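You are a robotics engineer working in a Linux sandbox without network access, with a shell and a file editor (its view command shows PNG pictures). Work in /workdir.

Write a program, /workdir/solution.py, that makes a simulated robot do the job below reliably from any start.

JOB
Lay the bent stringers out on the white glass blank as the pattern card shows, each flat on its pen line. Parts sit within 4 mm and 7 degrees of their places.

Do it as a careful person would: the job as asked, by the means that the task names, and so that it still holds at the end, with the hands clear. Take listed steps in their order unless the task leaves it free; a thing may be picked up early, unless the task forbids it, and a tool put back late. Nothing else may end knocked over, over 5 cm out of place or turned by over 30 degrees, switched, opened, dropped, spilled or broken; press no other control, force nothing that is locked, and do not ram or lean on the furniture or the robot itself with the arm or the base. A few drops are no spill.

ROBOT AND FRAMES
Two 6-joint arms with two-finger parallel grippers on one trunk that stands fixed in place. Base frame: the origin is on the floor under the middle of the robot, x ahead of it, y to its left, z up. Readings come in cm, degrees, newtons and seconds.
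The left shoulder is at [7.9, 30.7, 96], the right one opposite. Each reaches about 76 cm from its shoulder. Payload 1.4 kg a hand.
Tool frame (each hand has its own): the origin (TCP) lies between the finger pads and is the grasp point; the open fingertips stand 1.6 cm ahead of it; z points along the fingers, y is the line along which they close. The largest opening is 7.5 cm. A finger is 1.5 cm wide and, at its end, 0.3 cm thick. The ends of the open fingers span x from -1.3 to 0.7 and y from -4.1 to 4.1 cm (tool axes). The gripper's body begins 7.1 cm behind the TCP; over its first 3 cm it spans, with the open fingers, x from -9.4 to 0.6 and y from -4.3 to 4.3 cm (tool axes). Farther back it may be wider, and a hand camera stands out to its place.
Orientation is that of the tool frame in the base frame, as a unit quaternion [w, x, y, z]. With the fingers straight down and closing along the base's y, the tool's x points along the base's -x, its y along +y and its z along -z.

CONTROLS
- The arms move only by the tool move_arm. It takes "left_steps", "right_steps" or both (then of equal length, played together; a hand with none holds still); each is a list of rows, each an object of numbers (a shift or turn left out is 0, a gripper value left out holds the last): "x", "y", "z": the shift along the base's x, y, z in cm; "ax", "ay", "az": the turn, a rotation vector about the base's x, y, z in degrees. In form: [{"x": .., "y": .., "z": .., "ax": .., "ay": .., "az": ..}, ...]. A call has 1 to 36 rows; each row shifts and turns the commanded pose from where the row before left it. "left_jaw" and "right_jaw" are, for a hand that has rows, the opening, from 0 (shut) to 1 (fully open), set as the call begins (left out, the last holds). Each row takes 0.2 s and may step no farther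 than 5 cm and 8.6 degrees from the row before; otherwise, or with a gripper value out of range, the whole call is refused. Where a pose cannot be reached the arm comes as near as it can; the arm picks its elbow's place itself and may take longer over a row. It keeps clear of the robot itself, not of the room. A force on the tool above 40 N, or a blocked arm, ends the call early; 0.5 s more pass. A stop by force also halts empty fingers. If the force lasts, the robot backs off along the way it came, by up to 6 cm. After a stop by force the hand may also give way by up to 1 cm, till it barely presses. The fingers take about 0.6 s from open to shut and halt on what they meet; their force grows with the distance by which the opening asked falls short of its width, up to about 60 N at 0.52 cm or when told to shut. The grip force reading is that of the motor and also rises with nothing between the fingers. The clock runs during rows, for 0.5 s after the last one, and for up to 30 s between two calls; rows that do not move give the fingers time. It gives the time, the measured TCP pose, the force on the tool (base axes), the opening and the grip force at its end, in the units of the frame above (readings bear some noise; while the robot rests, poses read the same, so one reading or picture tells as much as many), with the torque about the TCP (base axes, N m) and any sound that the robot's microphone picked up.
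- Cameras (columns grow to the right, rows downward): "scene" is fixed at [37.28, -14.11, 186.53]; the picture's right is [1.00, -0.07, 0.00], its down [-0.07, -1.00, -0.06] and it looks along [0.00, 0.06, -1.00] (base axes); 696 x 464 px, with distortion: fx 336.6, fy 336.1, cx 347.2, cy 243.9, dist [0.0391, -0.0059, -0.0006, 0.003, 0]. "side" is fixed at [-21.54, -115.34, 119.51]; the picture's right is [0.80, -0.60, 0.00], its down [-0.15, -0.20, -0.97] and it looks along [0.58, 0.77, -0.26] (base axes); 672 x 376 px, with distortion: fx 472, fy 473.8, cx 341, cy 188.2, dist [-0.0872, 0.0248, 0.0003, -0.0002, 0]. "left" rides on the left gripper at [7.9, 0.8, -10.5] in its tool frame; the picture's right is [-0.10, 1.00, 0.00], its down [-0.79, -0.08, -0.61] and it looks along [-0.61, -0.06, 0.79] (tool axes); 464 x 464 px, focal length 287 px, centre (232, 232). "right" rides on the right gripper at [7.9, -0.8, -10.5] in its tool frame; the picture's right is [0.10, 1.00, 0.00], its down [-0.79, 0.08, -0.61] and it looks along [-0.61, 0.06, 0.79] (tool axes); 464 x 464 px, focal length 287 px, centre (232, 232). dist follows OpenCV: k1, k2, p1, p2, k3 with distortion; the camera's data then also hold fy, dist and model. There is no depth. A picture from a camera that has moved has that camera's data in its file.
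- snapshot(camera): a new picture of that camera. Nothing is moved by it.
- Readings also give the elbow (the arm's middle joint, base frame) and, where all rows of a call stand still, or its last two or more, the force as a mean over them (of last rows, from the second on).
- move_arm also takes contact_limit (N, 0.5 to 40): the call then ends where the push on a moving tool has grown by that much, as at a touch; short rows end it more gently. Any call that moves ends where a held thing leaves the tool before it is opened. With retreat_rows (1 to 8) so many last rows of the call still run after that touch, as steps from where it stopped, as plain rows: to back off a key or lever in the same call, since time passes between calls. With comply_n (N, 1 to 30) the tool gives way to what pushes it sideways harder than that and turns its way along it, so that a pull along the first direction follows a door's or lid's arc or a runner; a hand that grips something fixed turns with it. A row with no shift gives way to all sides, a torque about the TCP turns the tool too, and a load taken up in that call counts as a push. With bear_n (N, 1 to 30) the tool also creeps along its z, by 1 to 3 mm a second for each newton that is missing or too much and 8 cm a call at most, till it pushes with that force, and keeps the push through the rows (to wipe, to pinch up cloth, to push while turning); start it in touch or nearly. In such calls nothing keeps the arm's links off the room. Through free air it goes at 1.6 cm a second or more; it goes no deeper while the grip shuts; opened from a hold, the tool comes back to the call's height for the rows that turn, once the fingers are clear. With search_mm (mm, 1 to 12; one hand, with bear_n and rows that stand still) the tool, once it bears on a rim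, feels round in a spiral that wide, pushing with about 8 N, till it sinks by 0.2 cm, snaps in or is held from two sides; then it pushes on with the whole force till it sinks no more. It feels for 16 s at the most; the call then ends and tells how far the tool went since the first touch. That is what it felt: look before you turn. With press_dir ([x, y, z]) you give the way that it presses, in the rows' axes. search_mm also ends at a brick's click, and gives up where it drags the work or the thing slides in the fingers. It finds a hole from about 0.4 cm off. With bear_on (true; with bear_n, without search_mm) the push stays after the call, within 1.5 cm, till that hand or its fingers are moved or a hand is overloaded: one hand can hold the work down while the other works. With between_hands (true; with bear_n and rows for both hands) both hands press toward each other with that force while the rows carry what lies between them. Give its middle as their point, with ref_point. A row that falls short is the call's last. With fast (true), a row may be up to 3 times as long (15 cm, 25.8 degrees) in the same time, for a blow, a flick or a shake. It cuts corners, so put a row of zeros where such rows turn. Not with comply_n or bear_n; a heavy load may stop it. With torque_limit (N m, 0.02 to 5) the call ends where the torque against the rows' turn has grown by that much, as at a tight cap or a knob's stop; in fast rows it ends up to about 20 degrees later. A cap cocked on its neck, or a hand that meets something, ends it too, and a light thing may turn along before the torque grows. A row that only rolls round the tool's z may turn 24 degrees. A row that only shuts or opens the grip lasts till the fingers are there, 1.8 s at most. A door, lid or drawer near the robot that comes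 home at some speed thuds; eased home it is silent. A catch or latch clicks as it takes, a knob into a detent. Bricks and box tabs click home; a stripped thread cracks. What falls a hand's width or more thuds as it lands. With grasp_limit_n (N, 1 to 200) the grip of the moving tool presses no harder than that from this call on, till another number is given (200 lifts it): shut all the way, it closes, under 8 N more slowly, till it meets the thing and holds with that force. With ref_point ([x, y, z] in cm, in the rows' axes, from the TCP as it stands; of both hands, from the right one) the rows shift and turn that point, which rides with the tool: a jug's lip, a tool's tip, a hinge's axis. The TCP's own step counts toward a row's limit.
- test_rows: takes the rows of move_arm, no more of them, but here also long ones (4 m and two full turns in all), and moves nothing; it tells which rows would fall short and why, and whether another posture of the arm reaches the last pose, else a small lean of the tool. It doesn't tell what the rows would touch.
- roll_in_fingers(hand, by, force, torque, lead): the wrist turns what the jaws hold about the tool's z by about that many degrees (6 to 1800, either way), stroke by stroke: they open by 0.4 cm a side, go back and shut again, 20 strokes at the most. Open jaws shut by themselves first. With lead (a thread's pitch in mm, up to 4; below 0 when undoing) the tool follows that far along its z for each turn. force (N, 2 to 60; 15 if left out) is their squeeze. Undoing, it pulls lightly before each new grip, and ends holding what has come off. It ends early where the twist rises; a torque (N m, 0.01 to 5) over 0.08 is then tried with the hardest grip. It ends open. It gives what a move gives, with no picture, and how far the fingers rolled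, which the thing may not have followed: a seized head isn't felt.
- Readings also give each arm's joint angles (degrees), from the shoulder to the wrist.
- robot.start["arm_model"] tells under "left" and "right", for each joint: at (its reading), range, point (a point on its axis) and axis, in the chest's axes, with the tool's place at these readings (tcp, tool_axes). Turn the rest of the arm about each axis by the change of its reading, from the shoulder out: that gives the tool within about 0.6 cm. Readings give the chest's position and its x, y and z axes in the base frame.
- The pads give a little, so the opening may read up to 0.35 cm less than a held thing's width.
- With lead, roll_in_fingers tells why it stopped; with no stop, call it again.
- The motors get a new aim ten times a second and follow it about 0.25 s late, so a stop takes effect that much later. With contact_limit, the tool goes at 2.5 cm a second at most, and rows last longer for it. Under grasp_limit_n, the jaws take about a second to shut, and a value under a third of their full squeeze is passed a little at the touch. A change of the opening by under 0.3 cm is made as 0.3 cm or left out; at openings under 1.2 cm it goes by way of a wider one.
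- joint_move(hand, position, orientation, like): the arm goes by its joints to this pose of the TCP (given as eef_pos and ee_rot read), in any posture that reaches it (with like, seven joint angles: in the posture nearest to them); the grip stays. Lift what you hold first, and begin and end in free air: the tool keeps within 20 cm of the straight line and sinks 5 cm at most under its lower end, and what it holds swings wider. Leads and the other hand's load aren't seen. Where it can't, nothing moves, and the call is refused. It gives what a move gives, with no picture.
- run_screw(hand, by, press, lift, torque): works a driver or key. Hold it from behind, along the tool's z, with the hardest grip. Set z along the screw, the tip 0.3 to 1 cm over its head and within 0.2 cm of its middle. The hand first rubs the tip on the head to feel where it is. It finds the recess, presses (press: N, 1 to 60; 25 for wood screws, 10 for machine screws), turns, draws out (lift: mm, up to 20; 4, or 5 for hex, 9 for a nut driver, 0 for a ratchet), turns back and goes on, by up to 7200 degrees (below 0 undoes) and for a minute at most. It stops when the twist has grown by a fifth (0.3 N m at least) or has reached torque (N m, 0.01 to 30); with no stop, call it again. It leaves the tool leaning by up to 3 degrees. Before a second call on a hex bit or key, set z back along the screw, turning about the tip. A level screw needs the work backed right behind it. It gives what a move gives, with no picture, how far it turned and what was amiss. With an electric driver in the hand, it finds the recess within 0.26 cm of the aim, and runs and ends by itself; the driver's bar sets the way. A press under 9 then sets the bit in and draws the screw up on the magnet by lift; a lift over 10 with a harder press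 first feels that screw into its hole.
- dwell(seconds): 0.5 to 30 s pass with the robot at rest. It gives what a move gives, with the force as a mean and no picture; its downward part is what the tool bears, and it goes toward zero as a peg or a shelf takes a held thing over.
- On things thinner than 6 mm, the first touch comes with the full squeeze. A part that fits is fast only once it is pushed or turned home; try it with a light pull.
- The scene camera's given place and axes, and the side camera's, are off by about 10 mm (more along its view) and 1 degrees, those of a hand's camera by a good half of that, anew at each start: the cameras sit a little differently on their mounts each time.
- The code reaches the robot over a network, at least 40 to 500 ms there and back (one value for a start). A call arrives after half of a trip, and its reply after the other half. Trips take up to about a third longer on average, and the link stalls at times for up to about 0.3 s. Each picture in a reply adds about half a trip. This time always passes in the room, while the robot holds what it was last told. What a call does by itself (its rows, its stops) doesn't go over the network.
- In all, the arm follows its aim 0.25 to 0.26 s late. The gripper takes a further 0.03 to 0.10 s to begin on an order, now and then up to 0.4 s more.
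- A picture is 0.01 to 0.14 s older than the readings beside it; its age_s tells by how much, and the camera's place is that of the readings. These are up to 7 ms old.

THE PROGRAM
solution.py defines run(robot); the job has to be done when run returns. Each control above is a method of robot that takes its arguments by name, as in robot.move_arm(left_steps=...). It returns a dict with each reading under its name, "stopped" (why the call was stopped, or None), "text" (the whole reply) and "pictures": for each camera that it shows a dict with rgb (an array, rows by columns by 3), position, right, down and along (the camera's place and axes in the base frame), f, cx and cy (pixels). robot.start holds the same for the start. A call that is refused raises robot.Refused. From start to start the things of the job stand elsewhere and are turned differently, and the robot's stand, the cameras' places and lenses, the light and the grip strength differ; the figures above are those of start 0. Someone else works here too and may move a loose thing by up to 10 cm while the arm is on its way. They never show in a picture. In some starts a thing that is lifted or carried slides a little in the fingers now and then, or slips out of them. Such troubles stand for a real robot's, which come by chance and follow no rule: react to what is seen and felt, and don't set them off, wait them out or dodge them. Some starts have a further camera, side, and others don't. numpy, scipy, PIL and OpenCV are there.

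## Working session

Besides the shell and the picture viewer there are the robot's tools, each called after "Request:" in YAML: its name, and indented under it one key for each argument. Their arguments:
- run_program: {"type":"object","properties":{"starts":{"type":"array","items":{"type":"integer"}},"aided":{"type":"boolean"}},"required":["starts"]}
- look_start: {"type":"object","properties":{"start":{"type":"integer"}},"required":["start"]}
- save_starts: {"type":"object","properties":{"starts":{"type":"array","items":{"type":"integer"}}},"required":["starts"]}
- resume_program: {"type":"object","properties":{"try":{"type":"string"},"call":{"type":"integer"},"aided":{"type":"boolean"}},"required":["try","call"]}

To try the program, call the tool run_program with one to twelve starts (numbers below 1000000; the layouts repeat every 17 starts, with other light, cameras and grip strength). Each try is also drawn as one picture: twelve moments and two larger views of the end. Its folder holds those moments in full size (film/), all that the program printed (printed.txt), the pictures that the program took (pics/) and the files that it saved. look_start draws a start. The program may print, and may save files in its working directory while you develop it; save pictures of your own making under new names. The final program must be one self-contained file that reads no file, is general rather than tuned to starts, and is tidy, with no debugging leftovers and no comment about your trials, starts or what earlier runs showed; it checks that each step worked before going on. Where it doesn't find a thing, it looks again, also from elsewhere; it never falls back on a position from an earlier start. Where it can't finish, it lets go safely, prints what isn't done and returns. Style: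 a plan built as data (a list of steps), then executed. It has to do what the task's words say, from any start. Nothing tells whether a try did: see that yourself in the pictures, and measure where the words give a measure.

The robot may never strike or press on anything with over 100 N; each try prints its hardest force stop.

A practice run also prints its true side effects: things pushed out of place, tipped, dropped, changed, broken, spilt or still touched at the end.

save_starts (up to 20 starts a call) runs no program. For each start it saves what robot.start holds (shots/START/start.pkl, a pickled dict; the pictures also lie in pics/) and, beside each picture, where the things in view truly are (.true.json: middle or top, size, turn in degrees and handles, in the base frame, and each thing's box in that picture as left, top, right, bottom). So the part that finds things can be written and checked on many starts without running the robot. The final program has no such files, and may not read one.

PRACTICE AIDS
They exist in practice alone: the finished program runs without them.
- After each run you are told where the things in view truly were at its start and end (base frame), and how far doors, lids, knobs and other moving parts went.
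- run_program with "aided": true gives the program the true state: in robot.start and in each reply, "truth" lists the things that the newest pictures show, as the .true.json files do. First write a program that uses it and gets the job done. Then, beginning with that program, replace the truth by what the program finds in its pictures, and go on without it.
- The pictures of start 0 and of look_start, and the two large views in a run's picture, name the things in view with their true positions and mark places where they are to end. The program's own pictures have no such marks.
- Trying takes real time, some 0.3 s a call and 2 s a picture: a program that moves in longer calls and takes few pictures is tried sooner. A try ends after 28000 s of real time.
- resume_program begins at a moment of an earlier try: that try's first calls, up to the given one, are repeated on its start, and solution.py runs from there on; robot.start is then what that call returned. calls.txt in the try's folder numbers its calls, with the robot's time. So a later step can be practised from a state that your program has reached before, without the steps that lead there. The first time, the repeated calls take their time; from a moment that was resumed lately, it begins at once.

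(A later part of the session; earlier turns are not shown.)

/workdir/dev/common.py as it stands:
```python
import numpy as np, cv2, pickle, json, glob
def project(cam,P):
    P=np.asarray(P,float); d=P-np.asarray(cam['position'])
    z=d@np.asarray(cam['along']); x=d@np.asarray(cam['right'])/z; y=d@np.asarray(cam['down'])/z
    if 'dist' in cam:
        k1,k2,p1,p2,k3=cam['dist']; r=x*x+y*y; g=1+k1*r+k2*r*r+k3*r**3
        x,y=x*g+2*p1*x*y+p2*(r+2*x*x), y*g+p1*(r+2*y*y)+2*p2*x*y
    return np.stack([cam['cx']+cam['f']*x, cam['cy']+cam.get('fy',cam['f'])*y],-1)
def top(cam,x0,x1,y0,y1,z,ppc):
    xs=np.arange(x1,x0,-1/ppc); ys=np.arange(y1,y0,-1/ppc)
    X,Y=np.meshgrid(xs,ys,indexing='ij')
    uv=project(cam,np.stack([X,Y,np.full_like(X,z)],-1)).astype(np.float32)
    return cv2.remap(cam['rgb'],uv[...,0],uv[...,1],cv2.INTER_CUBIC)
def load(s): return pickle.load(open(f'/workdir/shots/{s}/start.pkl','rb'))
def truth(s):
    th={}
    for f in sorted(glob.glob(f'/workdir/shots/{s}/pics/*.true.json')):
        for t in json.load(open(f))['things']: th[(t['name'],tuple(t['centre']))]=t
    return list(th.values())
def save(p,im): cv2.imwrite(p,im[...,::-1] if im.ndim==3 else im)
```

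View /tmp/m0.png

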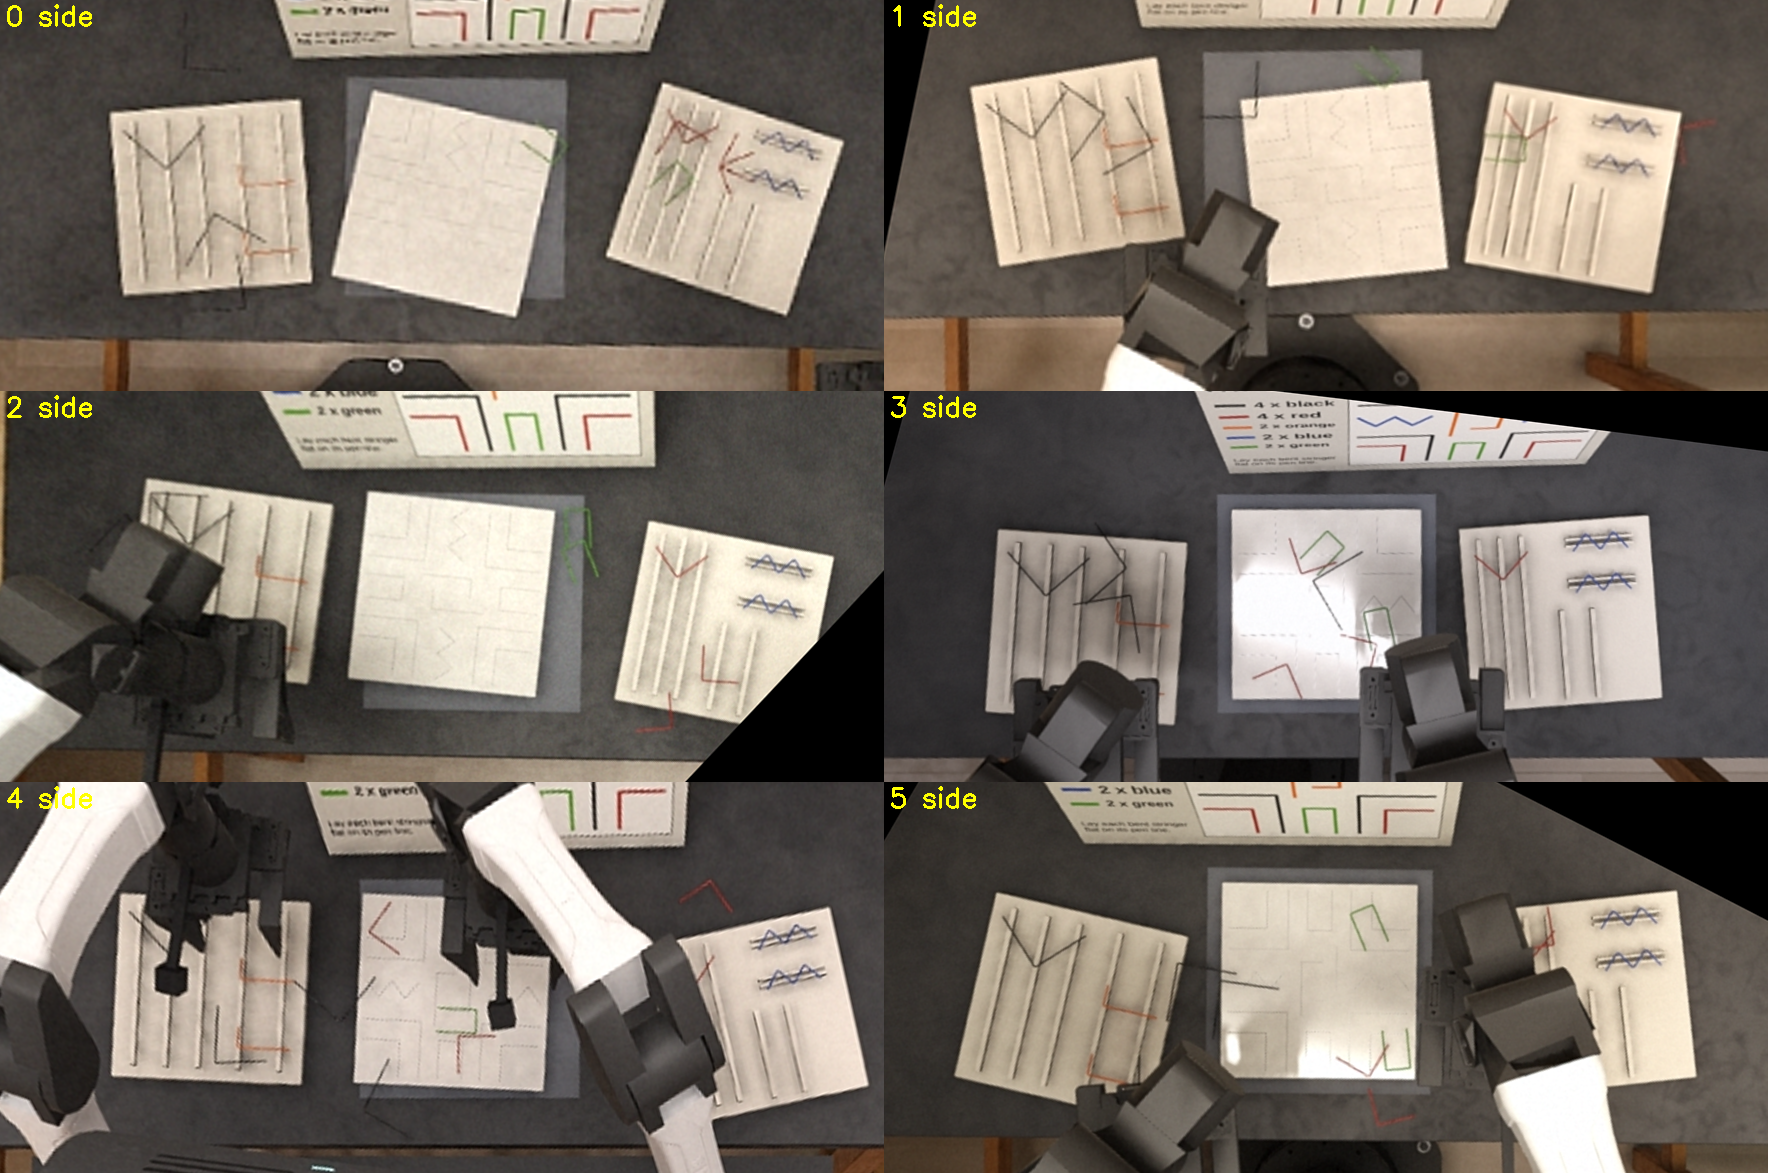

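View /tmp/m1.png

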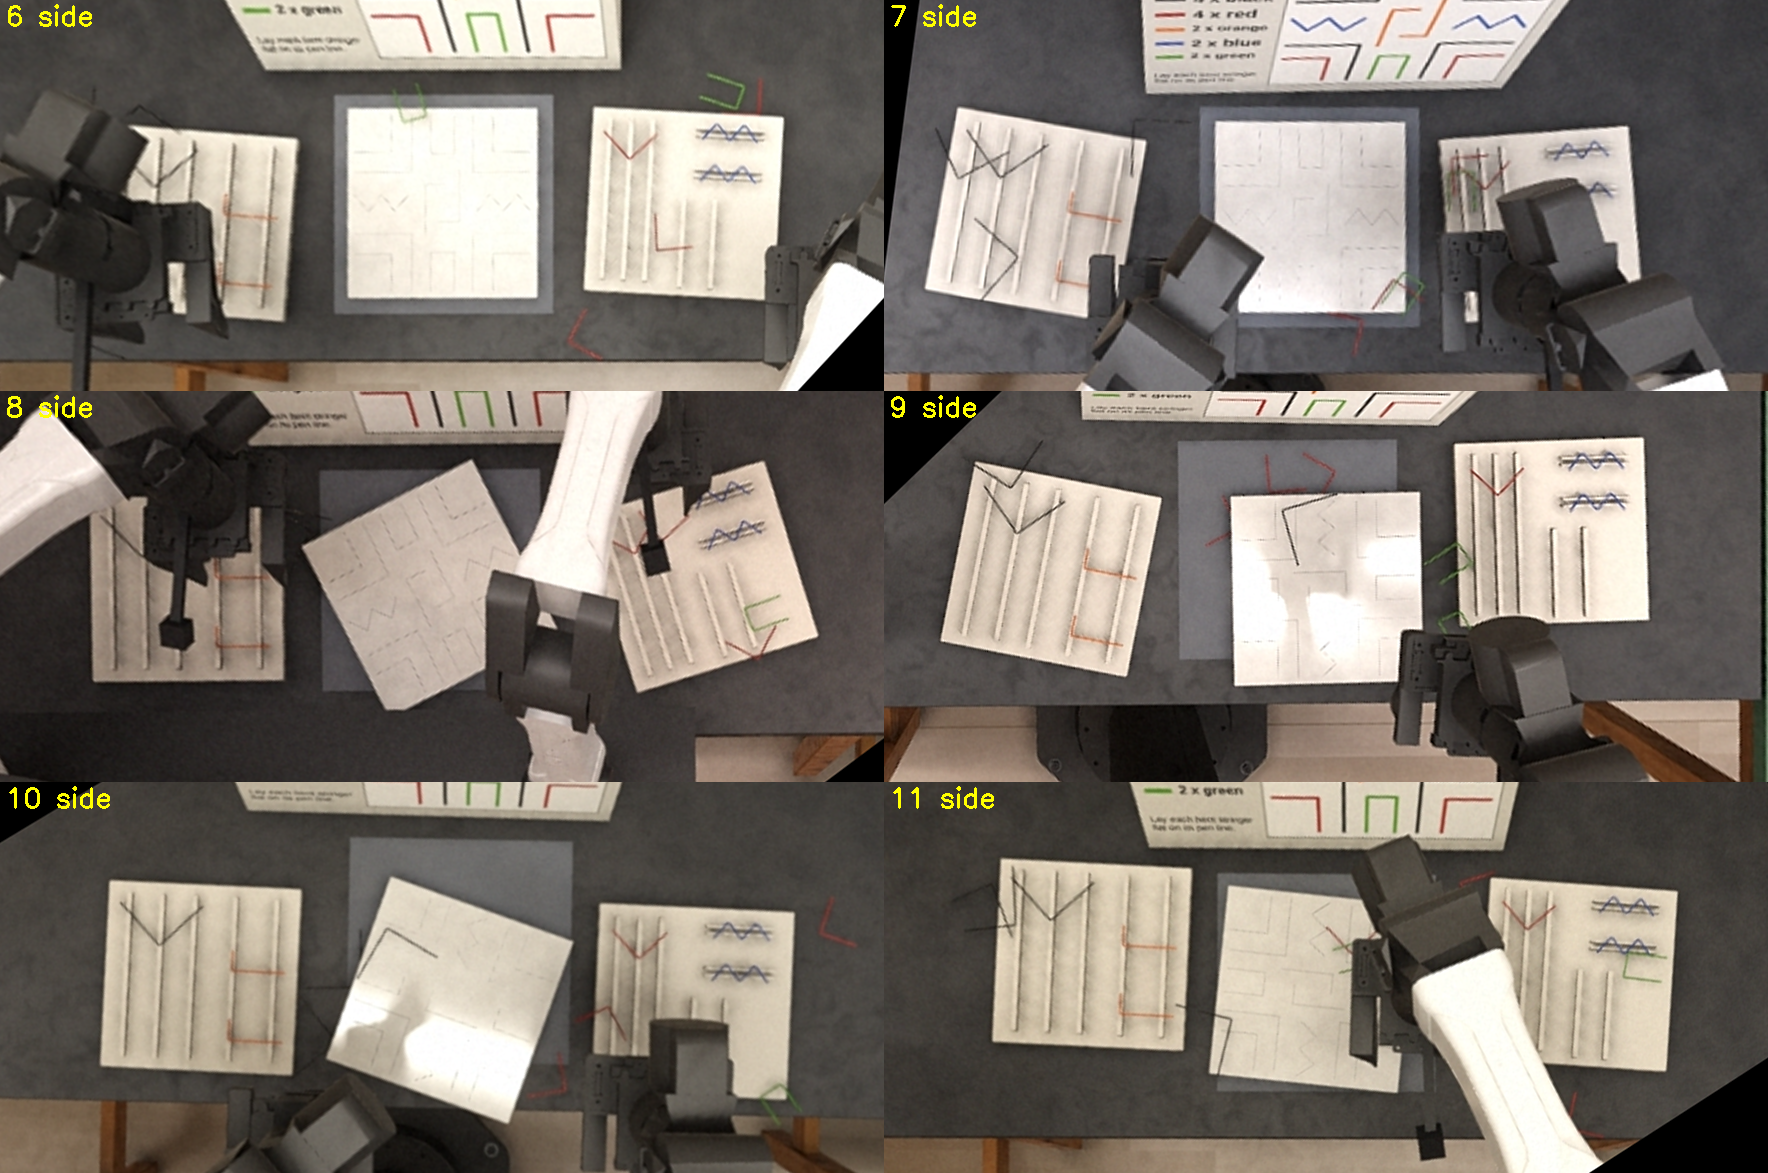

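View /tmp/m2.png

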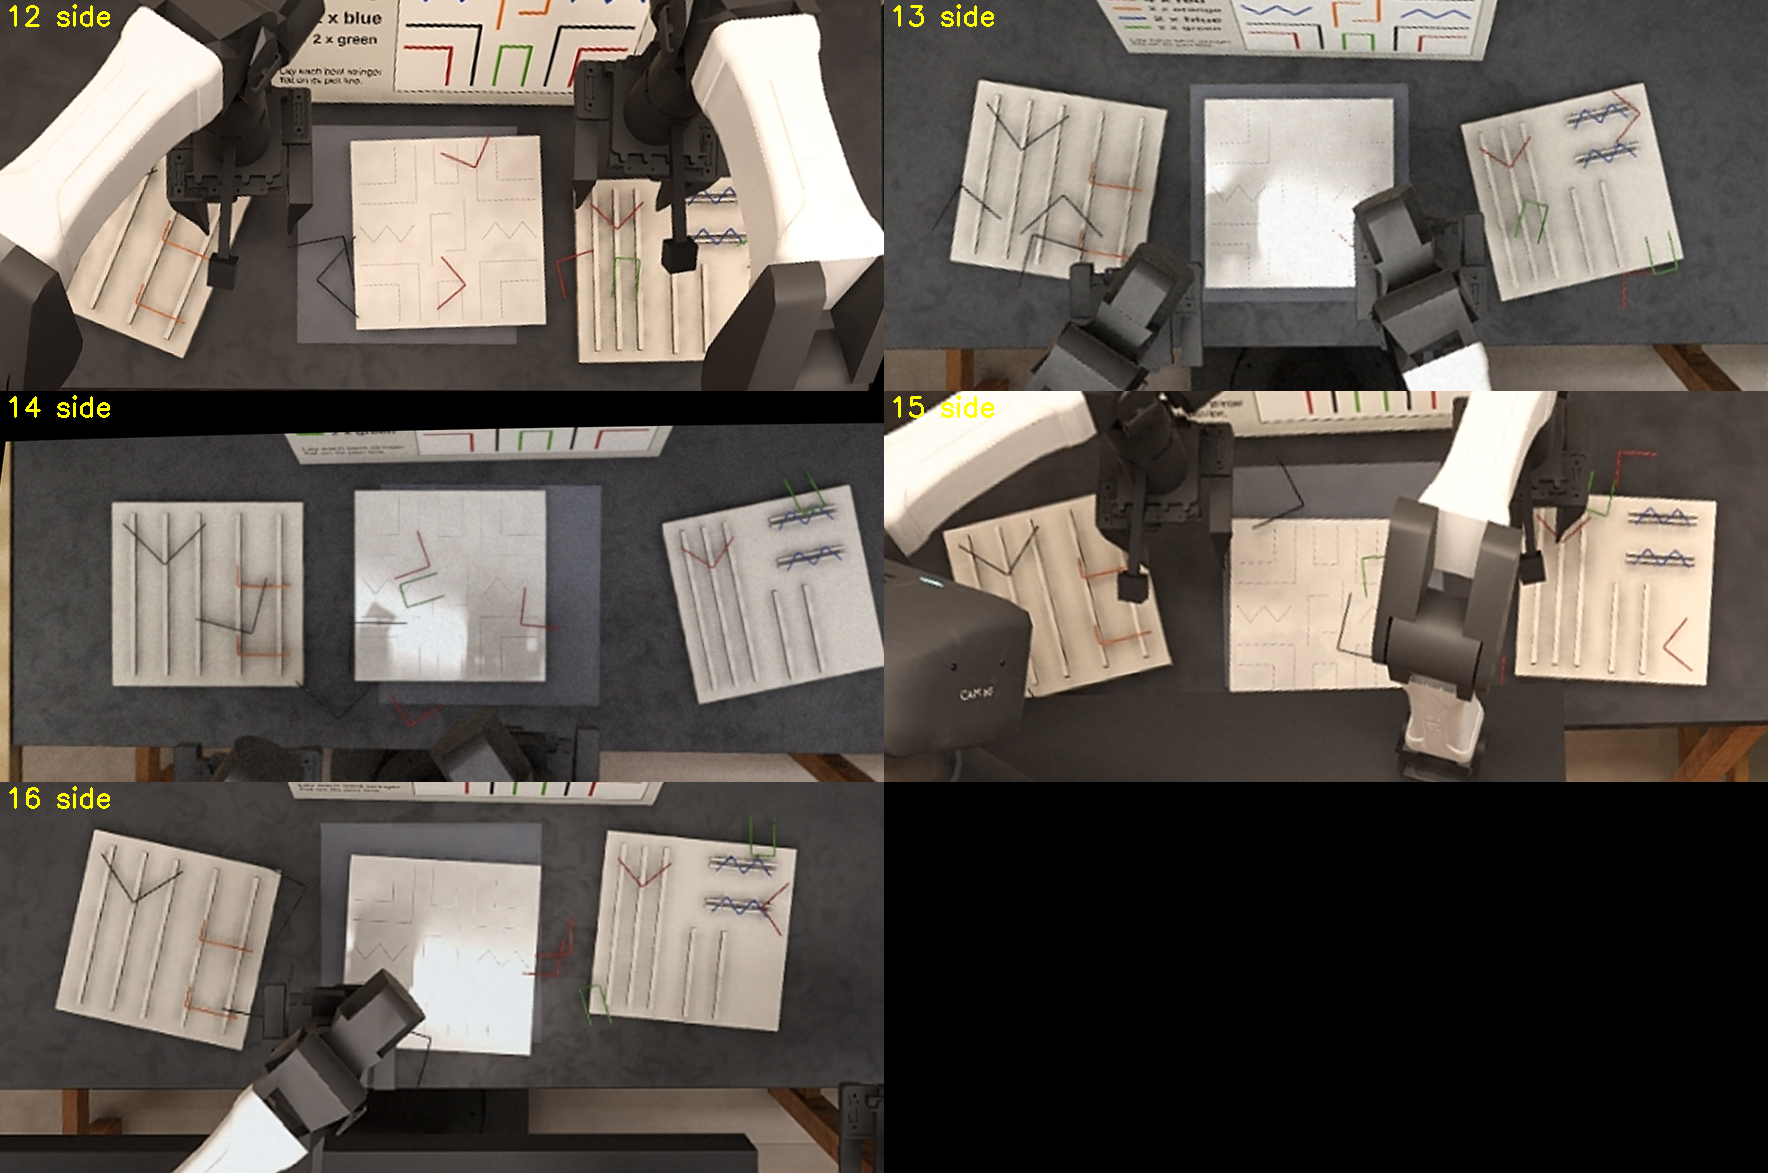

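```bash
cd /workdir; cat > solution.py <<'E'
import time, pickle, numpy as np, os
def run(robot):
    print(os.getcwd(), os.cpu_count(), [a for a in dir(robot) if not a.startswith('__')])
    print(robot.start['truth'][:2] if 'truth' in robot.start else None)
    t=time.time()
    r=robot.move_arm(left_steps=[{'x':2,'y':-4}]*5)
    print('dt',time.time()-t, list(r.keys()), type(r['pictures']), list(r['pictures'].keys())); print(r['text'])
    t=time.time()
    r=robot.snapshot(camera='left')
    print('dt',time.time()-t, list(r.keys()), list(r['pictures'].keys())); print(r['text'])
    t=time.time()
    r=robot.dwell(seconds=0.5)
    print('dt',time.time()-t, list(r.keys()), list(r['pictures'].keys())); print(r['text'])
    t=time.time()
    r=robot.test_rows(left_steps=[{'x':50,'y':-4}])
    print('dt',time.time()-t, r)
    t=time.time()
    r=robot.move_arm(left_steps=[{'z':-2}]*5,left_jaw=0.15)
    print('dt',time.time()-t)
    r=robot.snapshot(camera='left')
    r=robot.move_arm(left_steps=[{'z':-2}]*3,left_jaw=0.0)
    r=robot.snapshot(camera='left')
    r=robot.snapshot(camera='side')
    t=time.time(); c=time.process_time(); a=np.random.rand(1000,1000); a@a; print('mm',time.time()-t,time.process_time()-c)
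    import scipy, cv2; print(scipy.__version__, cv2.__version__, np.__version__)
E
```

```text
(no output)
```

Request:
run_program:
  starts: [0]
  aided: true

```text
start 0: the program ran to its end; ended at 7 s after 9 calls; force stops 0; side effects: none; picture: runs/003_start0/film.png
truly, at the start (base frame, cm): white glass blank middle [46.6, -11.2, 74.5], turned 168.0 degrees; long corner stringer middle [40.3, 14.1, 75.8], turned 152.0 degrees; long corner stringer middle [36.9, 15.8, 75.3], turned 2.0 degrees; long corner stringer middle [65.5, 16.4, 74.1], turned -91.0 degrees; long corner stringer middle [54.9, 21.6, 75.8], turned -40.0 degrees; hook stringer middle [41.8, 8.9, 75.8], turned -85.0 degrees; hook stringer middle [49.7, 9.5, 75.8], turned -85.0 degrees; short corner stringer middle [53.4, -39.0, 75.9], turned 149.0 degrees; short corner stringer middle [50.1, -46.2, 75.1], turned -160.0 degrees; short corner stringer middle [52.3, -46.4, 75.6], turned -117.0 degrees; short corner stringer middle [56.8, -40.2, 75.8], turned -62.0 degrees; square loop stringer middle [53.8, -22.9, 74.9], turned 54.0 degrees; square loop stringer middle [49.1, -37.6, 75.8], turned 134.0 degrees; zigzag stringer middle [49.4, -50.0, 75.8], turned -107.0 degrees; zigzag stringer middle [53.9, -51.4, 75.8], turned -107.0 degrees; matchbox middle [43.0, 55.0, 74.9], turned -20.0 degrees
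truly, at the end (base frame, cm): white glass blank middle [46.6, -11.2, 74.5], turned 168.0 degrees; long corner stringer middle [40.3, 14.1, 75.8], turned 152.0 degrees; long corner stringer middle [36.9, 15.8, 75.3], turned 2.0 degrees; long corner stringer middle [65.5, 16.4, 74.1], turned -91.0 degrees; long corner stringer middle [54.9, 21.6, 75.8], turned -40.0 degrees; hook stringer middle [41.8, 8.9, 75.8], turned -85.0 degrees; hook stringer middle [49.7, 9.5, 75.8], turned -85.0 degrees; short corner stringer middle [53.4, -39.0, 75.9], turned 149.0 degrees; short corner stringer middle [50.1, -46.2, 75.1], turned -160.0 degrees; short corner stringer middle [52.3, -46.4, 75.6], turned -117.0 degrees; short corner stringer middle [56.8, -40.2, 75.8], turned -62.0 degrees; square loop stringer middle [53.8, -22.9, 74.9], turned 54.0 degrees; square loop stringer middle [49.1, -37.6, 75.8], turned 134.0 degrees; zigzag stringer middle [49.4, -50.0, 75.8], turned -107.0 degrees; zigzag stringer middle [53.9, -51.4, 75.8], turned -107.0 degrees; ribbed cooling slab middle [47.0, 16.2, 74.8], turned -85.0 degrees
 1: joint 4 at its end (1 is at the shoulder); short by 50.3 cm and 0.0 degrees; no clear posture reaches the last pose from here)', 'truth': [{'name': 'white glass blank', 'centre': [46.6, -11.2, 74.5], 'size': [22.4, 22.4, 0.6], 'yaw': 168.0, 'tilt': 0, 'foot_top_z': [74.2, 74.8]}, {'name': 'long corner stringer', 'centre': [40.3, 14.1, 75.8], 'size': [7.0, 7.0, 0.2], 'yaw': 152.0, 'tilt': 0, 'foot_top_z': [75.7, 75.9]}, {'name': 'long corner stringer', 'centre': [36.9, 15.8, 75.3], 'size': [7.0, 7.0, 0.2], 'yaw': 2.0, 'tilt': 21, 'foot_top_z': [74.0, 76.7]}, {'name': 'long corner stringer', 'centre': [65.5, 16.4, 74.1], 'size': [7.0, 7.0, 0.2], 'yaw':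 -91.0, 'tilt': 0, 'foot_top_z': [74.0, 74.2]}, {'name': 'long corner stringer', 'centre': [54.9, 21.6, 75.8], 'size': [7.0, 7.0, 0.2], 'yaw': -40.0, 'tilt': 0, 'foot_top_z': [75.7, 75.9]}, {'name': 'hook stringer', 'centre': [41.8, 8.9, 75.8], 'size': [6.4, 2.6, 0.2], 'yaw': -85.0, 'tilt': 0, 'foot_top_z': [75.7, 75.9]}, {'name': 'hook stringer', 'centre': [49.7, 9.5, 75.8], 'size': [6.4, 2.6, 0.2], 'yaw': -85.0, 'tilt': 0, 'foot_top_z': [75.7, 75.9]}, {'name': 'short corner stringer', 'centre': [53.4, -39.0, 75.9], 'size': [4.6, 4.6, 0.2], 'yaw': 149.0, 'tilt': 3, 'foot_top_z': [75.7, 76.1]}, {'name': 'short corner stringer', 'centre': [50.1, -46.2, 75.1], 'size': [4.6, 4.6, 0.2], 'yaw': -160.0, 'tilt': 4, 'foot_top_z': [74.8, 75.4]}, {'name': 'short corner stringer', 'centre': [52.3, -46.4, 75.6], 'size': [4.6, 4.6, 0.2], 'yaw': -117.0, 'tilt': 14, 'foot_top_z': [75.0, 76.3]}, {'name': 'short corner stringer', 'centre': [56.8, -40.2, 75.8], 'size': [4.6, 4.6, 0.2], 'yaw': -62.0, 'tilt': 0, 'foot_top_z': [75.7, 75.9]}, {'name': 'square loop stringer', 'centre': [53.8, -22.9, 74.9], 'size': [4.8, 3.0, 0.2], 'yaw': 54.0, 'tilt': 0, 'foot_top_z': [74.8, 75.0]}, {'name': 'square loop stringer', 'centre': [49.1, -37.6, 75.8], 'size': [4.8, 3.0, 0.2], 'yaw': 134.0, 'tilt': 0, 'foot_top_z': [75.7, 75.9]}, {'name': 'zigzag stringer', 'centre': [49.4, -50.0, 75.8], 'size': [6.7, 2.3, 0.3], 'yaw': -107.0, 'tilt': 0, 'foot_top_z': [75.7, 75.9]}, {'name': 'zigzag stringer', 'centre': [53.9, -51.4, 75.8], 'size': [6.7, 2.3, 0.3], 'yaw': -107.0, 'tilt': 0, 'foot_top_z': [75.7, 75.9]}, {'name': 'ribbed cooling slab', 'centre': [47.0, 16.2, 74.8], 'size': [22.4, 21.6, 1.7], 'yaw': -85.0, 'tilt': 0, 'foot_top_z': [74.0, 75.7]}], 'pictures': {}}
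dt 0.8593018054962158
mm 0.059294700622558594 0.054806303
1.16.1 4.12.0 2.3.5
```

```bash
cd /workdir/runs/003_start0; ls -R . | head -40; cut -c1-700 printed.txt | head -70; cat calls.txt | cut -c1-200
```

```text
.:
calls.txt
film
film.png
pics
printed.txt
solution.py

./film:
00_0s.png
01_0s.png
02_0s.png
03_6s.png
04_6s.png
05_6s.png
06_6s.png
07_6s.png
08_6s.png
09_7s.png
10_7s.png
11_7s.png

./pics:
000_left.json
000_left.png
000_right.json
000_right.png
000_scene.json
000_scene.png
000_side.json
000_side.png
002_left.json
002_left.png
006_left.json
006_left.png
009_left.json
009_left.png
010_side.json
010_side.png
/workdir/runs/003_start0 2 ['Refused', '_answer', '_n', 'start']
[{'name': 'white glass blank', 'centre': [46.6, -11.2, 74.5], 'size': [22.4, 22.4, 0.6], 'yaw': 168.0, 'tilt': 0, 'foot_top_z': [74.2, 74.8]}, {'name': 'long corner stringer', 'centre': [40.3, 14.1, 75.8], 'size': [7.0, 7.0, 0.2], 'yaw': 152.0, 'tilt': 0, 'foot_top_z': [75.7, 75.9]}]
dt 0.8587570190429688 ['stopped', 'text', 'clock', 'left_eef_pos', 'left_ee_rot', 'left_contact_force', 'left_torque', 'left_width', 'left_grip_force', 'left_joint angles', 'left_elbow', 'right_eef_pos', 'right_ee_rot', 'right_contact_force', 'right_torque', 'right_width', 'right_grip_force', 'right_joint angles', 'right_elbow', "left joints allow a turn about the tool's z of", 'chest position', 'chest axes', 'truth', 'pictures'] <class 'dict'> []
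clock: 1.6
left_eef_pos: [39.39, 20.9, 100.45]
left_ee_rot: [0.006, 0.008, 1.0, -0.002]
left_contact_force: [-4.3, 1.0, -2.2]
left_torque: [0.02, -0.03, -0.02]
left_width: 7.49
left_grip_force: 0.2
left_joint angles: [13.6, 26.6, 0.0, 65.9, 86.8, 89.9, 12.7]
left_elbow: [19.49, 26.71, 119.59]
right_eef_pos: [21.68, -50.88, 100.19]
right_ee_rot: [-0.001, 0.005, 1.0, -0.003]
right_contact_force: [-0.1, -0.6, 0.6]
right_torque: [0.0, -0.02, -0.02]
right_width: 7.49
right_grip_force: 0.0
right_joint angles: [-46.0, 3.8, 0.0, 95.7, 80.3, 90.4, -45.4]
right_elbow: [8.58, -32.7, 122.3]
left joints allow a turn about the tool's z of: [0.0, 0.0]
chest position: [0.0, -0.02, 95.99]
chest axes: [[1.0, 0.0, 0.0], [0.0, 1.0, 0.0], [0.0, 0.0, 1.0]]
dt 0.49129152297973633 ['stopped', 'text', 'taken', 'truth', 'pictures'] ['left']
taken
dt 0.5822134017944336 ['stopped', 'text', 'clock', 'left_eef_pos', 'left_ee_rot', 'left_contact_force', 'left_mean force', 'left_torque', 'left_width', 'left_grip_force', 'left_joint angles', 'left_elbow', 'right_eef_pos', 'right_ee_rot', 'right_contact_force', 'right_mean force', 'right_torque', 'right_width', 'right_grip_force', 'right_joint angles', 'right_elbow', 'chest position', 'chest axes', 'truth', 'pictures'] []
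clock: 3.0
left_eef_pos: [39.19, 20.8, 100.52]
left_ee_rot: [0.002, 0.001, 1.0, -0.001]
left_contact_force: [-4.7, 1.5, -2.8]
left_mean force: [-5.14, 1.39, -2.44]
left_torque: [-0.06, -0.03, -0.03]
left_width: 7.49
left_grip_force: 0.0
left_joint angles: [13.7, 26.8, 0.0, 65.6, 87.4, 89.9, 13.7]
left_elbow: [19.49, 26.71, 119.59]
right_eef_pos: [21.68, -50.87, 100.19]
right_ee_rot: [-0.001, 0.005, 1.0, -0.003]
right_contact_force: [0.2, -0.9, 0.0]
right_mean force: [-0.16, -0.23, 0.23]
right_torque: [-0.02, -0.03, 0.0]
right_width: 7.49
right_grip_force: 0.1
right_joint angles: [-45.9, 3.8, 0.0, 95.7, 80.3, 90.4, -45.4]
right_elbow: [8.58, -32.7, 122.3]
chest position: [0.0, -0.02, 95.99]
chest axes: [[1.0, 0.0, 0.0], [0.0, 1.0, 0.0], [0.0, 0.0, 1.0]]
dt 0.1673264503479004 {'stopped': None, 'text': 'left hand would fall short: row 1 (row 1: joint 4 at its end (1 is at the shoulder); short by 50.3 cm and 0.0 degrees; no clear posture reaches the last pose from here)', 'left hand would fall short': 'row 1 (row 1: joint 4 at its end (1 is at the shoulder); short by 50.3 cm and 0.0 degrees; no clear posture reaches the last pose from here)', 'truth': [{'name': 'white glass blank', 'centre': [46.6, -11.2, 74.5], 'size': [22.4, 22.4, 0.6], 'yaw': 168.0, 'tilt': 0, 'foot_top_z': [74.2, 74.8]}, {'name': 'long corner stringer', 'centre': [40.3, 14.1, 75.8], 'size': [7.0, 7.0, 0.2], 'yaw': 152.0, 'tilt': 0, 'foot_top_z': [75.7, 75.9]}, {'name': 'lo
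dt 0.8593018054962158
mm 0.059294700622558594 0.054806303
1.16.1 4.12.0 2.3.5
1 1.6 s move_arm
2 1.8 s snapshot
3 3.0 s dwell
4 3.2 s test_rows
5 4.8 s move_arm
6 5.0 s snapshot
7 6.3 s move_arm
8 6.5 s snapshot
9 6.7 s snapshot
```

View /workdir/runs/003_start0/film.png

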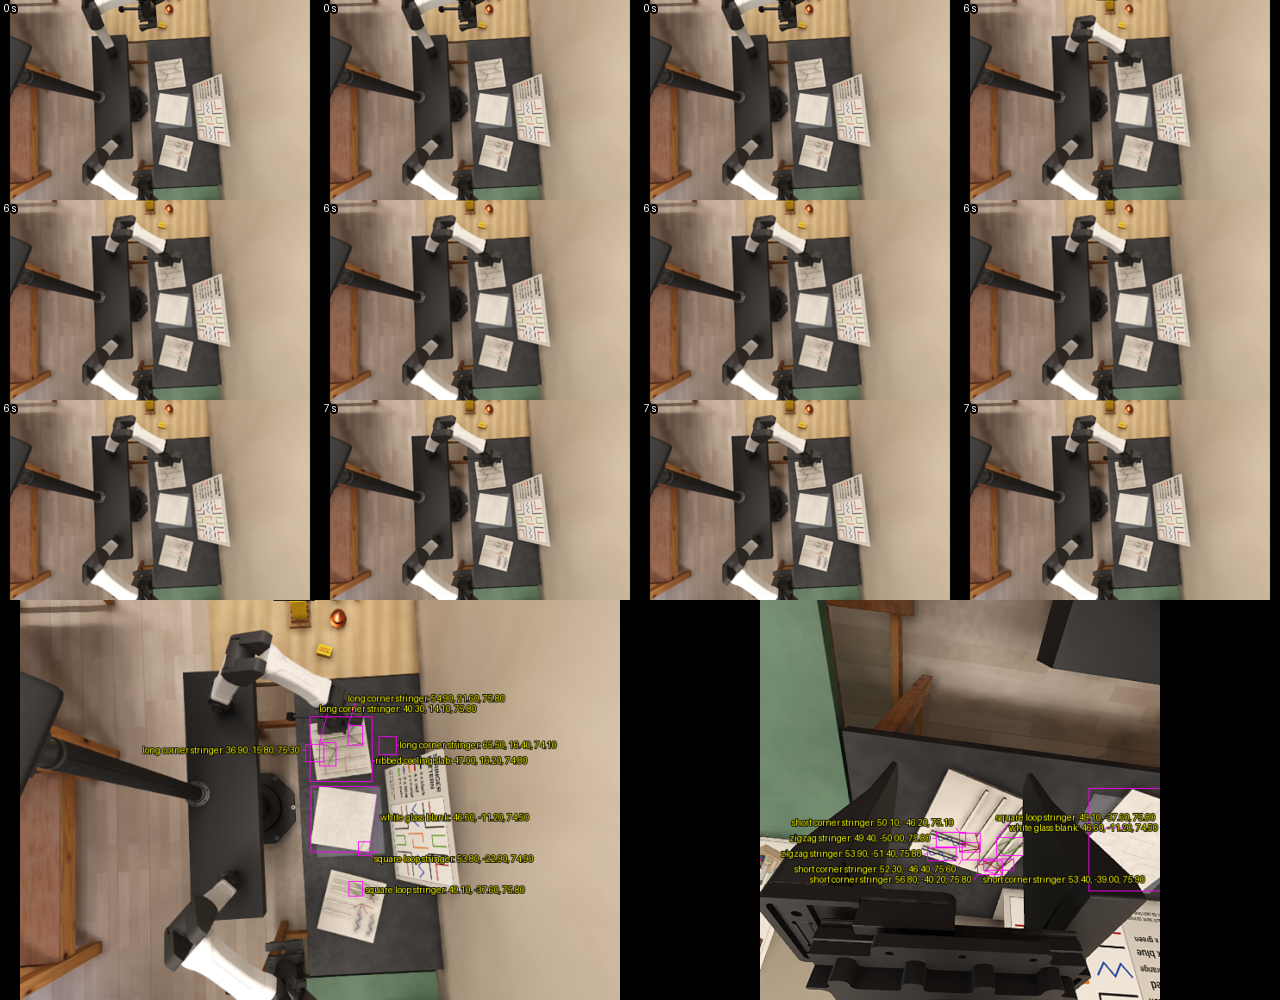

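```bash
cd /workdir/runs/003_start0/pics; python3 -c "
import cv2,numpy as np
a=[cv2.resize(cv2.imread(f),None,fx=1.5,fy=1.5,interpolation=cv2.INTER_CUBIC) for f in ['006_left.png','009_left.png']]
cv2.imwrite('/tmp/a.png',np.hstack(a))"; cat 009_left.json; cd /workdir; python3 -c "
import sys; sys.path.insert(0,'dev')
from common import *
for s in range(17):
    d=load(s); print(s,d['left_eef_pos'],d['right_eef_pos'],d['left_elbow'],np.round(d['arm_model']['left']['point'][0],1),np.round(d['arm_model']['right']['point'][0],1),d['chest position'],d['pictures']['scene']['position'],d['pictures']['scene']['f'],d['pictures']['scene']['rgb'].shape,d['pictures']['left']['f'],d['pictures']['left']['rgb'].shape, 'dist' in d['pictures']['left'])
"
```

```text
{"position": [31.38, 21.51, 95.33], "right": [0.0931, 0.9957, 0.0014], "down": [0.7959, -0.0753, 0.6007], "along": [0.5982, -0.0547, -0.7994], "f": 287.0, "cx": 232.0, "cy": 232.0, "age_s": 0.028}0 [29.26, 40.74, 100.58] [21.68, -50.87, 100.19] [10.4, 31.69, 122.29] [ 6.  30.  -4.1] [  6.  -30.   -4.1] [0.0, -0.02, 95.99] [ 37.28 -14.11 186.53] 336.6 (464, 696, 3) 287.0 (464, 464, 3) False
1 [30.1, 14.78, 97.7] [27.14, -44.73, 97.9] [12.09, 26.7, 121.89] [ 6.  30.  -4.1] [  6.  -30.   -4.1] [-0.0, -0.01, 96.0] [ 42.85   8.87 185.13] 402.9 (464, 696, 3) 287.0 (464, 464, 3) False
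2 [30.43, 13.7, 97.7] [26.89, -45.37, 97.72] [12.8, 26.19, 121.79] [ 6.  30.  -4.1] [  6.  -30.   -4.1] [-0.0, -0.01, 96.01] [ 22.68 -26.82 180.17] 533.3 (464, 696, 3) 287.0 (464, 464, 3) False
3 [32.48, 7.77, 95.56] [33.01, -21.69, 95.54] [16.29, 22.58, 120.09] [ 6.  30.  -4.1] [  6.  -30.   -4.1] [-0.02, 0.0, 96.01] [ 60.12 -13.92 174.9 ] 645.2 (464, 696, 3) 287.0 (464, 464, 3) False
4 [35.55, 17.54, 95.57] [32.29, -8.93, 95.58] [16.09, 26.2, 120.91] [ 6.  30.  -4.1] [  6.  -30.   -4.1] [-0.01, 0.0, 95.98] [ -8.52 -21.84 210.27] 645.6 (464, 696, 3) 287.0 (464, 464, 3) False
5 [26.27, 7.52, 99.62] [35.04, -18.43, 95.56] [12.0, 24.59, 121.72] [ 6.  30.  -4.1] [  6.  -30.   -4.1] [0.02, 0.0, 96.01] [ 45.06  -9.26 178.04] 597.3 (464, 696, 3) 287.0 (464, 464, 3) False
6 [30.03, 14.96, 99.1] [27.54, -43.97, 95.43] [11.99, 26.8, 122.0] [ 6.  30.  -4.1] [  6.  -30.   -4.1] [-0.0, -0.01, 96.0] [ 19.84 -29.7  180.4 ] 472.1 (464, 696, 3) 287.0 (464, 464, 3) False
7 [31.75, 10.36, 98.09] [34.05, -20.05, 98.12] [14.89, 24.18, 121.01] [ 6.  30.  -4.1] [  6.  -30.   -4.1] [-0.0, -0.01, 96.0] [ 45.64  10.83 180.15] 460.7 (464, 696, 3) 287.0 (464, 464, 3) False
8 [27.49, 0.77, 97.77] [32.99, -38.32, 100.22] [15.09, 19.71, 119.69] [ 6.  30.  -4.1] [  6.  -30.   -4.1] [-0.0, 0.01, 96.01] [ -5.19 -40.49 208.37] 645.6 (464, 696, 3) 287.0 (464, 464, 3) False
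9 [29.64, 39.79, 97.18] [32.63, -22.28, 97.41] [10.4, 31.51, 122.3] [ 6.  30.  -4.1] [  6.  -30.   -4.1] [0.01, 0.0, 96.01] [ 62.42   9.33 183.52] 563.1 (464, 696, 3) 287.0 (464, 464, 3) False
10 [27.47, 0.61, 97.44] [31.11, -29.76, 97.4] [15.11, 19.6, 119.6] [ 6.  30.  -4.1] [  6.  -30.   -4.1] [0.01, -0.0, 96.0] [ 49.31 -12.74 186.31] 515.1 (464, 696, 3) 287.0 (464, 464, 3) False
11 [27.56, 43.91, 95.57] [35.87, -16.5, 95.65] [10.12, 32.2, 122.29] [ 6.  30.  -4.1] [  6.  -30.   -4.1] [0.01, -0.01, 96.0] [ 22.68 -10.71 182.  ] 557.1 (464, 696, 3) 287.0 (464, 464, 3) False
12 [32.43, 7.99, 95.68] [35.17, -26.42, 95.61] [16.2, 22.79, 120.2] [ 6.  30.  -4.1] [  6.  -30.   -4.1] [-0.0, -0.0, 95.99] [  3.82  -1.8  179.16] 645.6 (464, 696, 3) 287.0 (464, 464, 3) False
13 [31.42, 11.37, 95.58] [35.92, -16.49, 95.55] [14.31, 24.8, 121.19] [ 6.  30.  -4.1] [  6.  -30.   -4.1] [0.0, 0.01, 95.99] [ 62.17 -12.95 214.95] 645.6 (464, 696, 3) 287.0 (464, 464, 3) False
14 [30.44, 13.7, 98.67] [31.7, -10.49, 97.62] [12.81, 26.2, 121.81] [ 6.  30.  -4.1] [  6.  -30.   -4.1] [-0.0, 0.03, 96.01] [ 61.27  -6.44 182.44] 634.1 (464, 696, 3) 287.0 (464, 464, 3) False
15 [26.81, -5.42, 95.7] [28.42, -38.24, 95.57] [16.61, 15.21, 116.81] [ 6.  30.  -4.1] [  6.  -30.   -4.1] [-0.02, 0.0, 96.0] [-22.82 -32.18 207.75] 645.6 (464, 696, 3) 287.0 (464, 464, 3) False
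16 [27.43, 0.85, 95.66] [19.43, -52.12, 97.68] [14.99, 19.8, 119.71] [ 6.  30.  -4.1] [  6.  -30.   -4.1] [0.0, -0.01, 96.0] [ 57.43 -12.53 213.92] 645.6 (464, 696, 3) 287.0 (464, 464, 3) False
```

View /tmp/a.png

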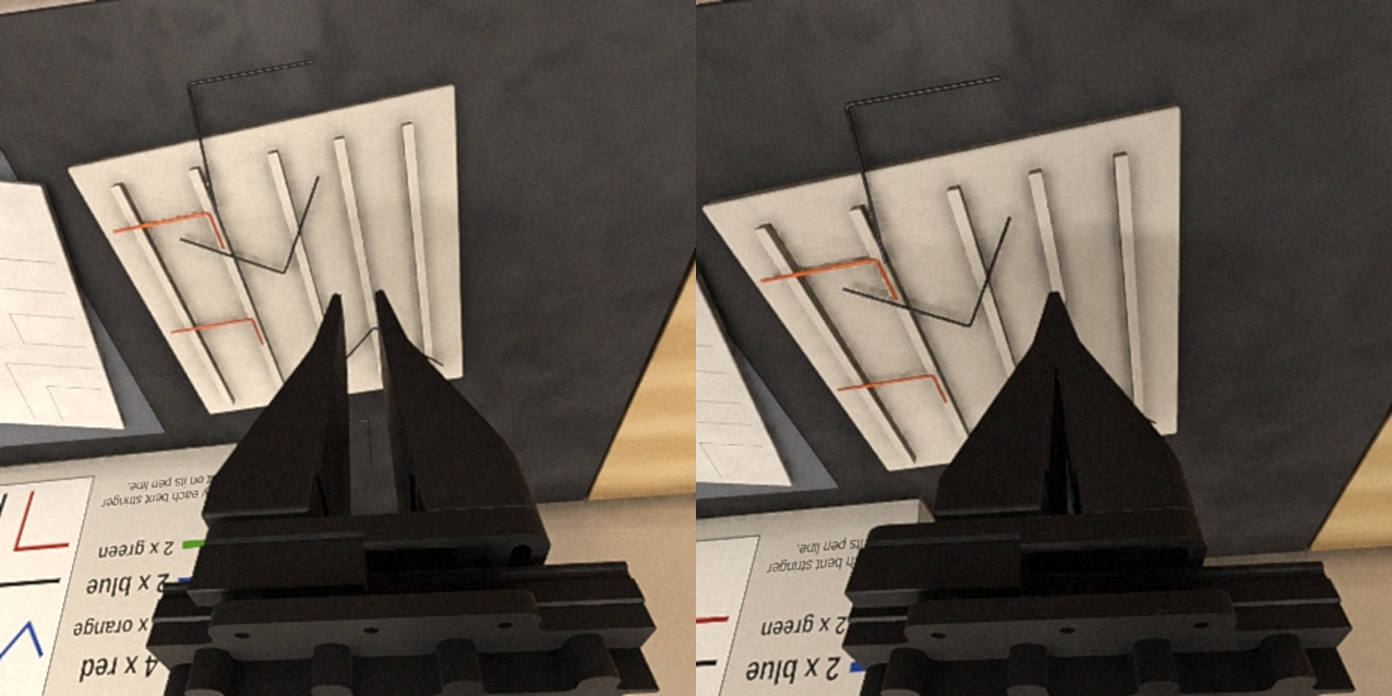

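```bash
cd /workdir/dev; cat > kin0.py <<'E'
import numpy as np, pickle
from scipy.spatial.transform import Rotation as Ro
from common import *
def rot(v): return Ro.from_rotvec(v).as_matrix()
def fk_model(m,q):
    T=np.eye(4); T[:3,:3]=np.array(m['tool_axes']).T; T[:3,3]=m['tcp']
    pts=[np.array(p,float) for p in m['point']]; ax=[np.array(a,float) for a in m['axis']]
    for i in range(6,-1,-1):
        if i==2: continue
        R=rot(ax[i]/np.linalg.norm(ax[i])*np.radians(q[i]-m['at'][i]))
        T[:3,:3]=R@T[:3,:3]; T[:3,3]=R@(T[:3,3]-pts[i])+pts[i]
        for j in range(i+1,7): pts[j]=R@(pts[j]-pts[i])+pts[i]; ax[j]=R@ax[j]
    return T,pts,ax
np.set_printoptions(precision=3,suppress=True,linewidth=150)
for s in (0,3,15):
  d=load(s)
  for h in ('left','right'):
    T,p,a=fk_model(d['arm_model'][h],[0,0,0,90,90,90,0])
    print(s,h,T[:3].ravel()); print(np.array(p).ravel()); print(np.array(a).ravel())
    c=d['pictures'][h]; q=d[h+'_ee_rot']; R=Ro.from_quat(q[1:]+q[:1]).as_matrix()
    print('cam',R.T@(c['position']-d[h+'_eef_pos']),R.T@c['right'],R.T@c['along'])
E
python3 kin0.py
```

```text
0 left [-1.     0.     0.    28.098  0.     1.     0.    29.997 -0.     0.    -1.     8.368]
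[ 6.    30.    -4.09   8.004 29.999  0.     8.004 29.999  0.     8.002 30.001 26.403 32.497 29.995 32.396 36.451 30.001 25.003 32.506 29.999 21.466]
[ 0.  0. -1. -0.  1.  0.  0.  0.  0. -0.  1. -0. -0.  1. -0.  1.  0.  0. -0. -0.  1.]
cam [  7.839   0.764 -10.409] [-0.096  0.995 -0.   ] [-0.611 -0.059  0.789]
0 right [ -1.      0.     -0.     28.099   0.      1.      0.    -30.001   0.      0.     -1.      8.368]
[  6.    -30.     -4.09    8.001 -30.002   0.      8.001 -30.002   0.      7.998 -29.995  26.397  32.5   -29.995  32.394  36.445 -30.     24.998
  32.499 -30.001  21.464]
[ 0.  0.  1. -0.  1.  0.  0.  0.  0. -0.  1. -0. -0.  1. -0. -1. -0.  0. -0.  0. -1.]
cam [  7.934  -0.752 -10.43 ] [0.098 0.995 0.001] [-0.61  0.06  0.79]
3 left [-1.    -0.    -0.    28.095 -0.     1.     0.    29.997  0.    -0.    -1.     8.367]
[ 6.    30.    -4.09   8.006 29.997  0.     8.006 29.997  0.     8.002 29.996 26.394 32.501 29.999 32.394 36.451 30.    24.993 32.498 30.003 21.463]
[ 0.  0. -1. -0.  1.  0.  0.  0.  0. -0.  1.  0. -0.  1.  0.  1.  0. -0.  0. -0.  1.]
cam [  7.957   0.851 -10.427] [-0.098  0.995  0.001] [-0.607 -0.061  0.792]
3 right [ -1.     -0.     -0.     28.094  -0.      1.     -0.    -29.999   0.     -0.     -1.      8.366]
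[  6.    -30.     -4.09    7.996 -29.994   0.      7.996 -29.994   0.      8.002 -29.995  26.403  32.497 -29.998  32.397  36.447 -29.998  25.
  32.503 -29.996  21.466]
[ 0.  0.  1. -0.  1.  0.  0.  0.  0. -0.  1.  0. -0.  1.  0. -1. -0.  0. -0. -0. -1.]
cam [  7.887  -0.838 -10.415] [ 0.097  0.995 -0.   ] [-0.607  0.06   0.792]
15 left [-1.     0.     0.    28.103  0.     1.     0.    29.996 -0.     0.    -1.     8.369]
[ 6.    30.    -4.09   8.001 29.995  0.     8.001 29.995  0.     8.003 29.993 26.397 32.499 29.999 32.401 36.453 29.993 25.001 32.501 29.994 21.471]
[ 0.  0. -1.  0.  1.  0.  0.  0.  0.  0.  1. -0.  0.  1. -0.  1. -0. -0. -0. -0.  1.]
cam [  7.989   0.755 -10.44 ] [-0.096  0.995  0.001] [-0.608 -0.06   0.792]
15 right [ -1.      0.      0.     28.101   0.      1.     -0.    -29.999  -0.      0.     -1.      8.372]
[  6.    -30.     -4.09    7.999 -30.001  -0.      7.999 -30.001  -0.      7.996 -29.993  26.402  32.5   -29.999  32.399  36.451 -30.     25.003
  32.5   -30.004  21.469]
[ 0.  0.  1.  0.  1.  0.  0.  0.  0.  0.  1.  0.  0.  1.  0. -1.  0. -0.  0. -0. -1.]
cam [  7.893  -0.746 -10.455] [0.099 0.995 0.   ] [-0.608  0.06   0.792]
```

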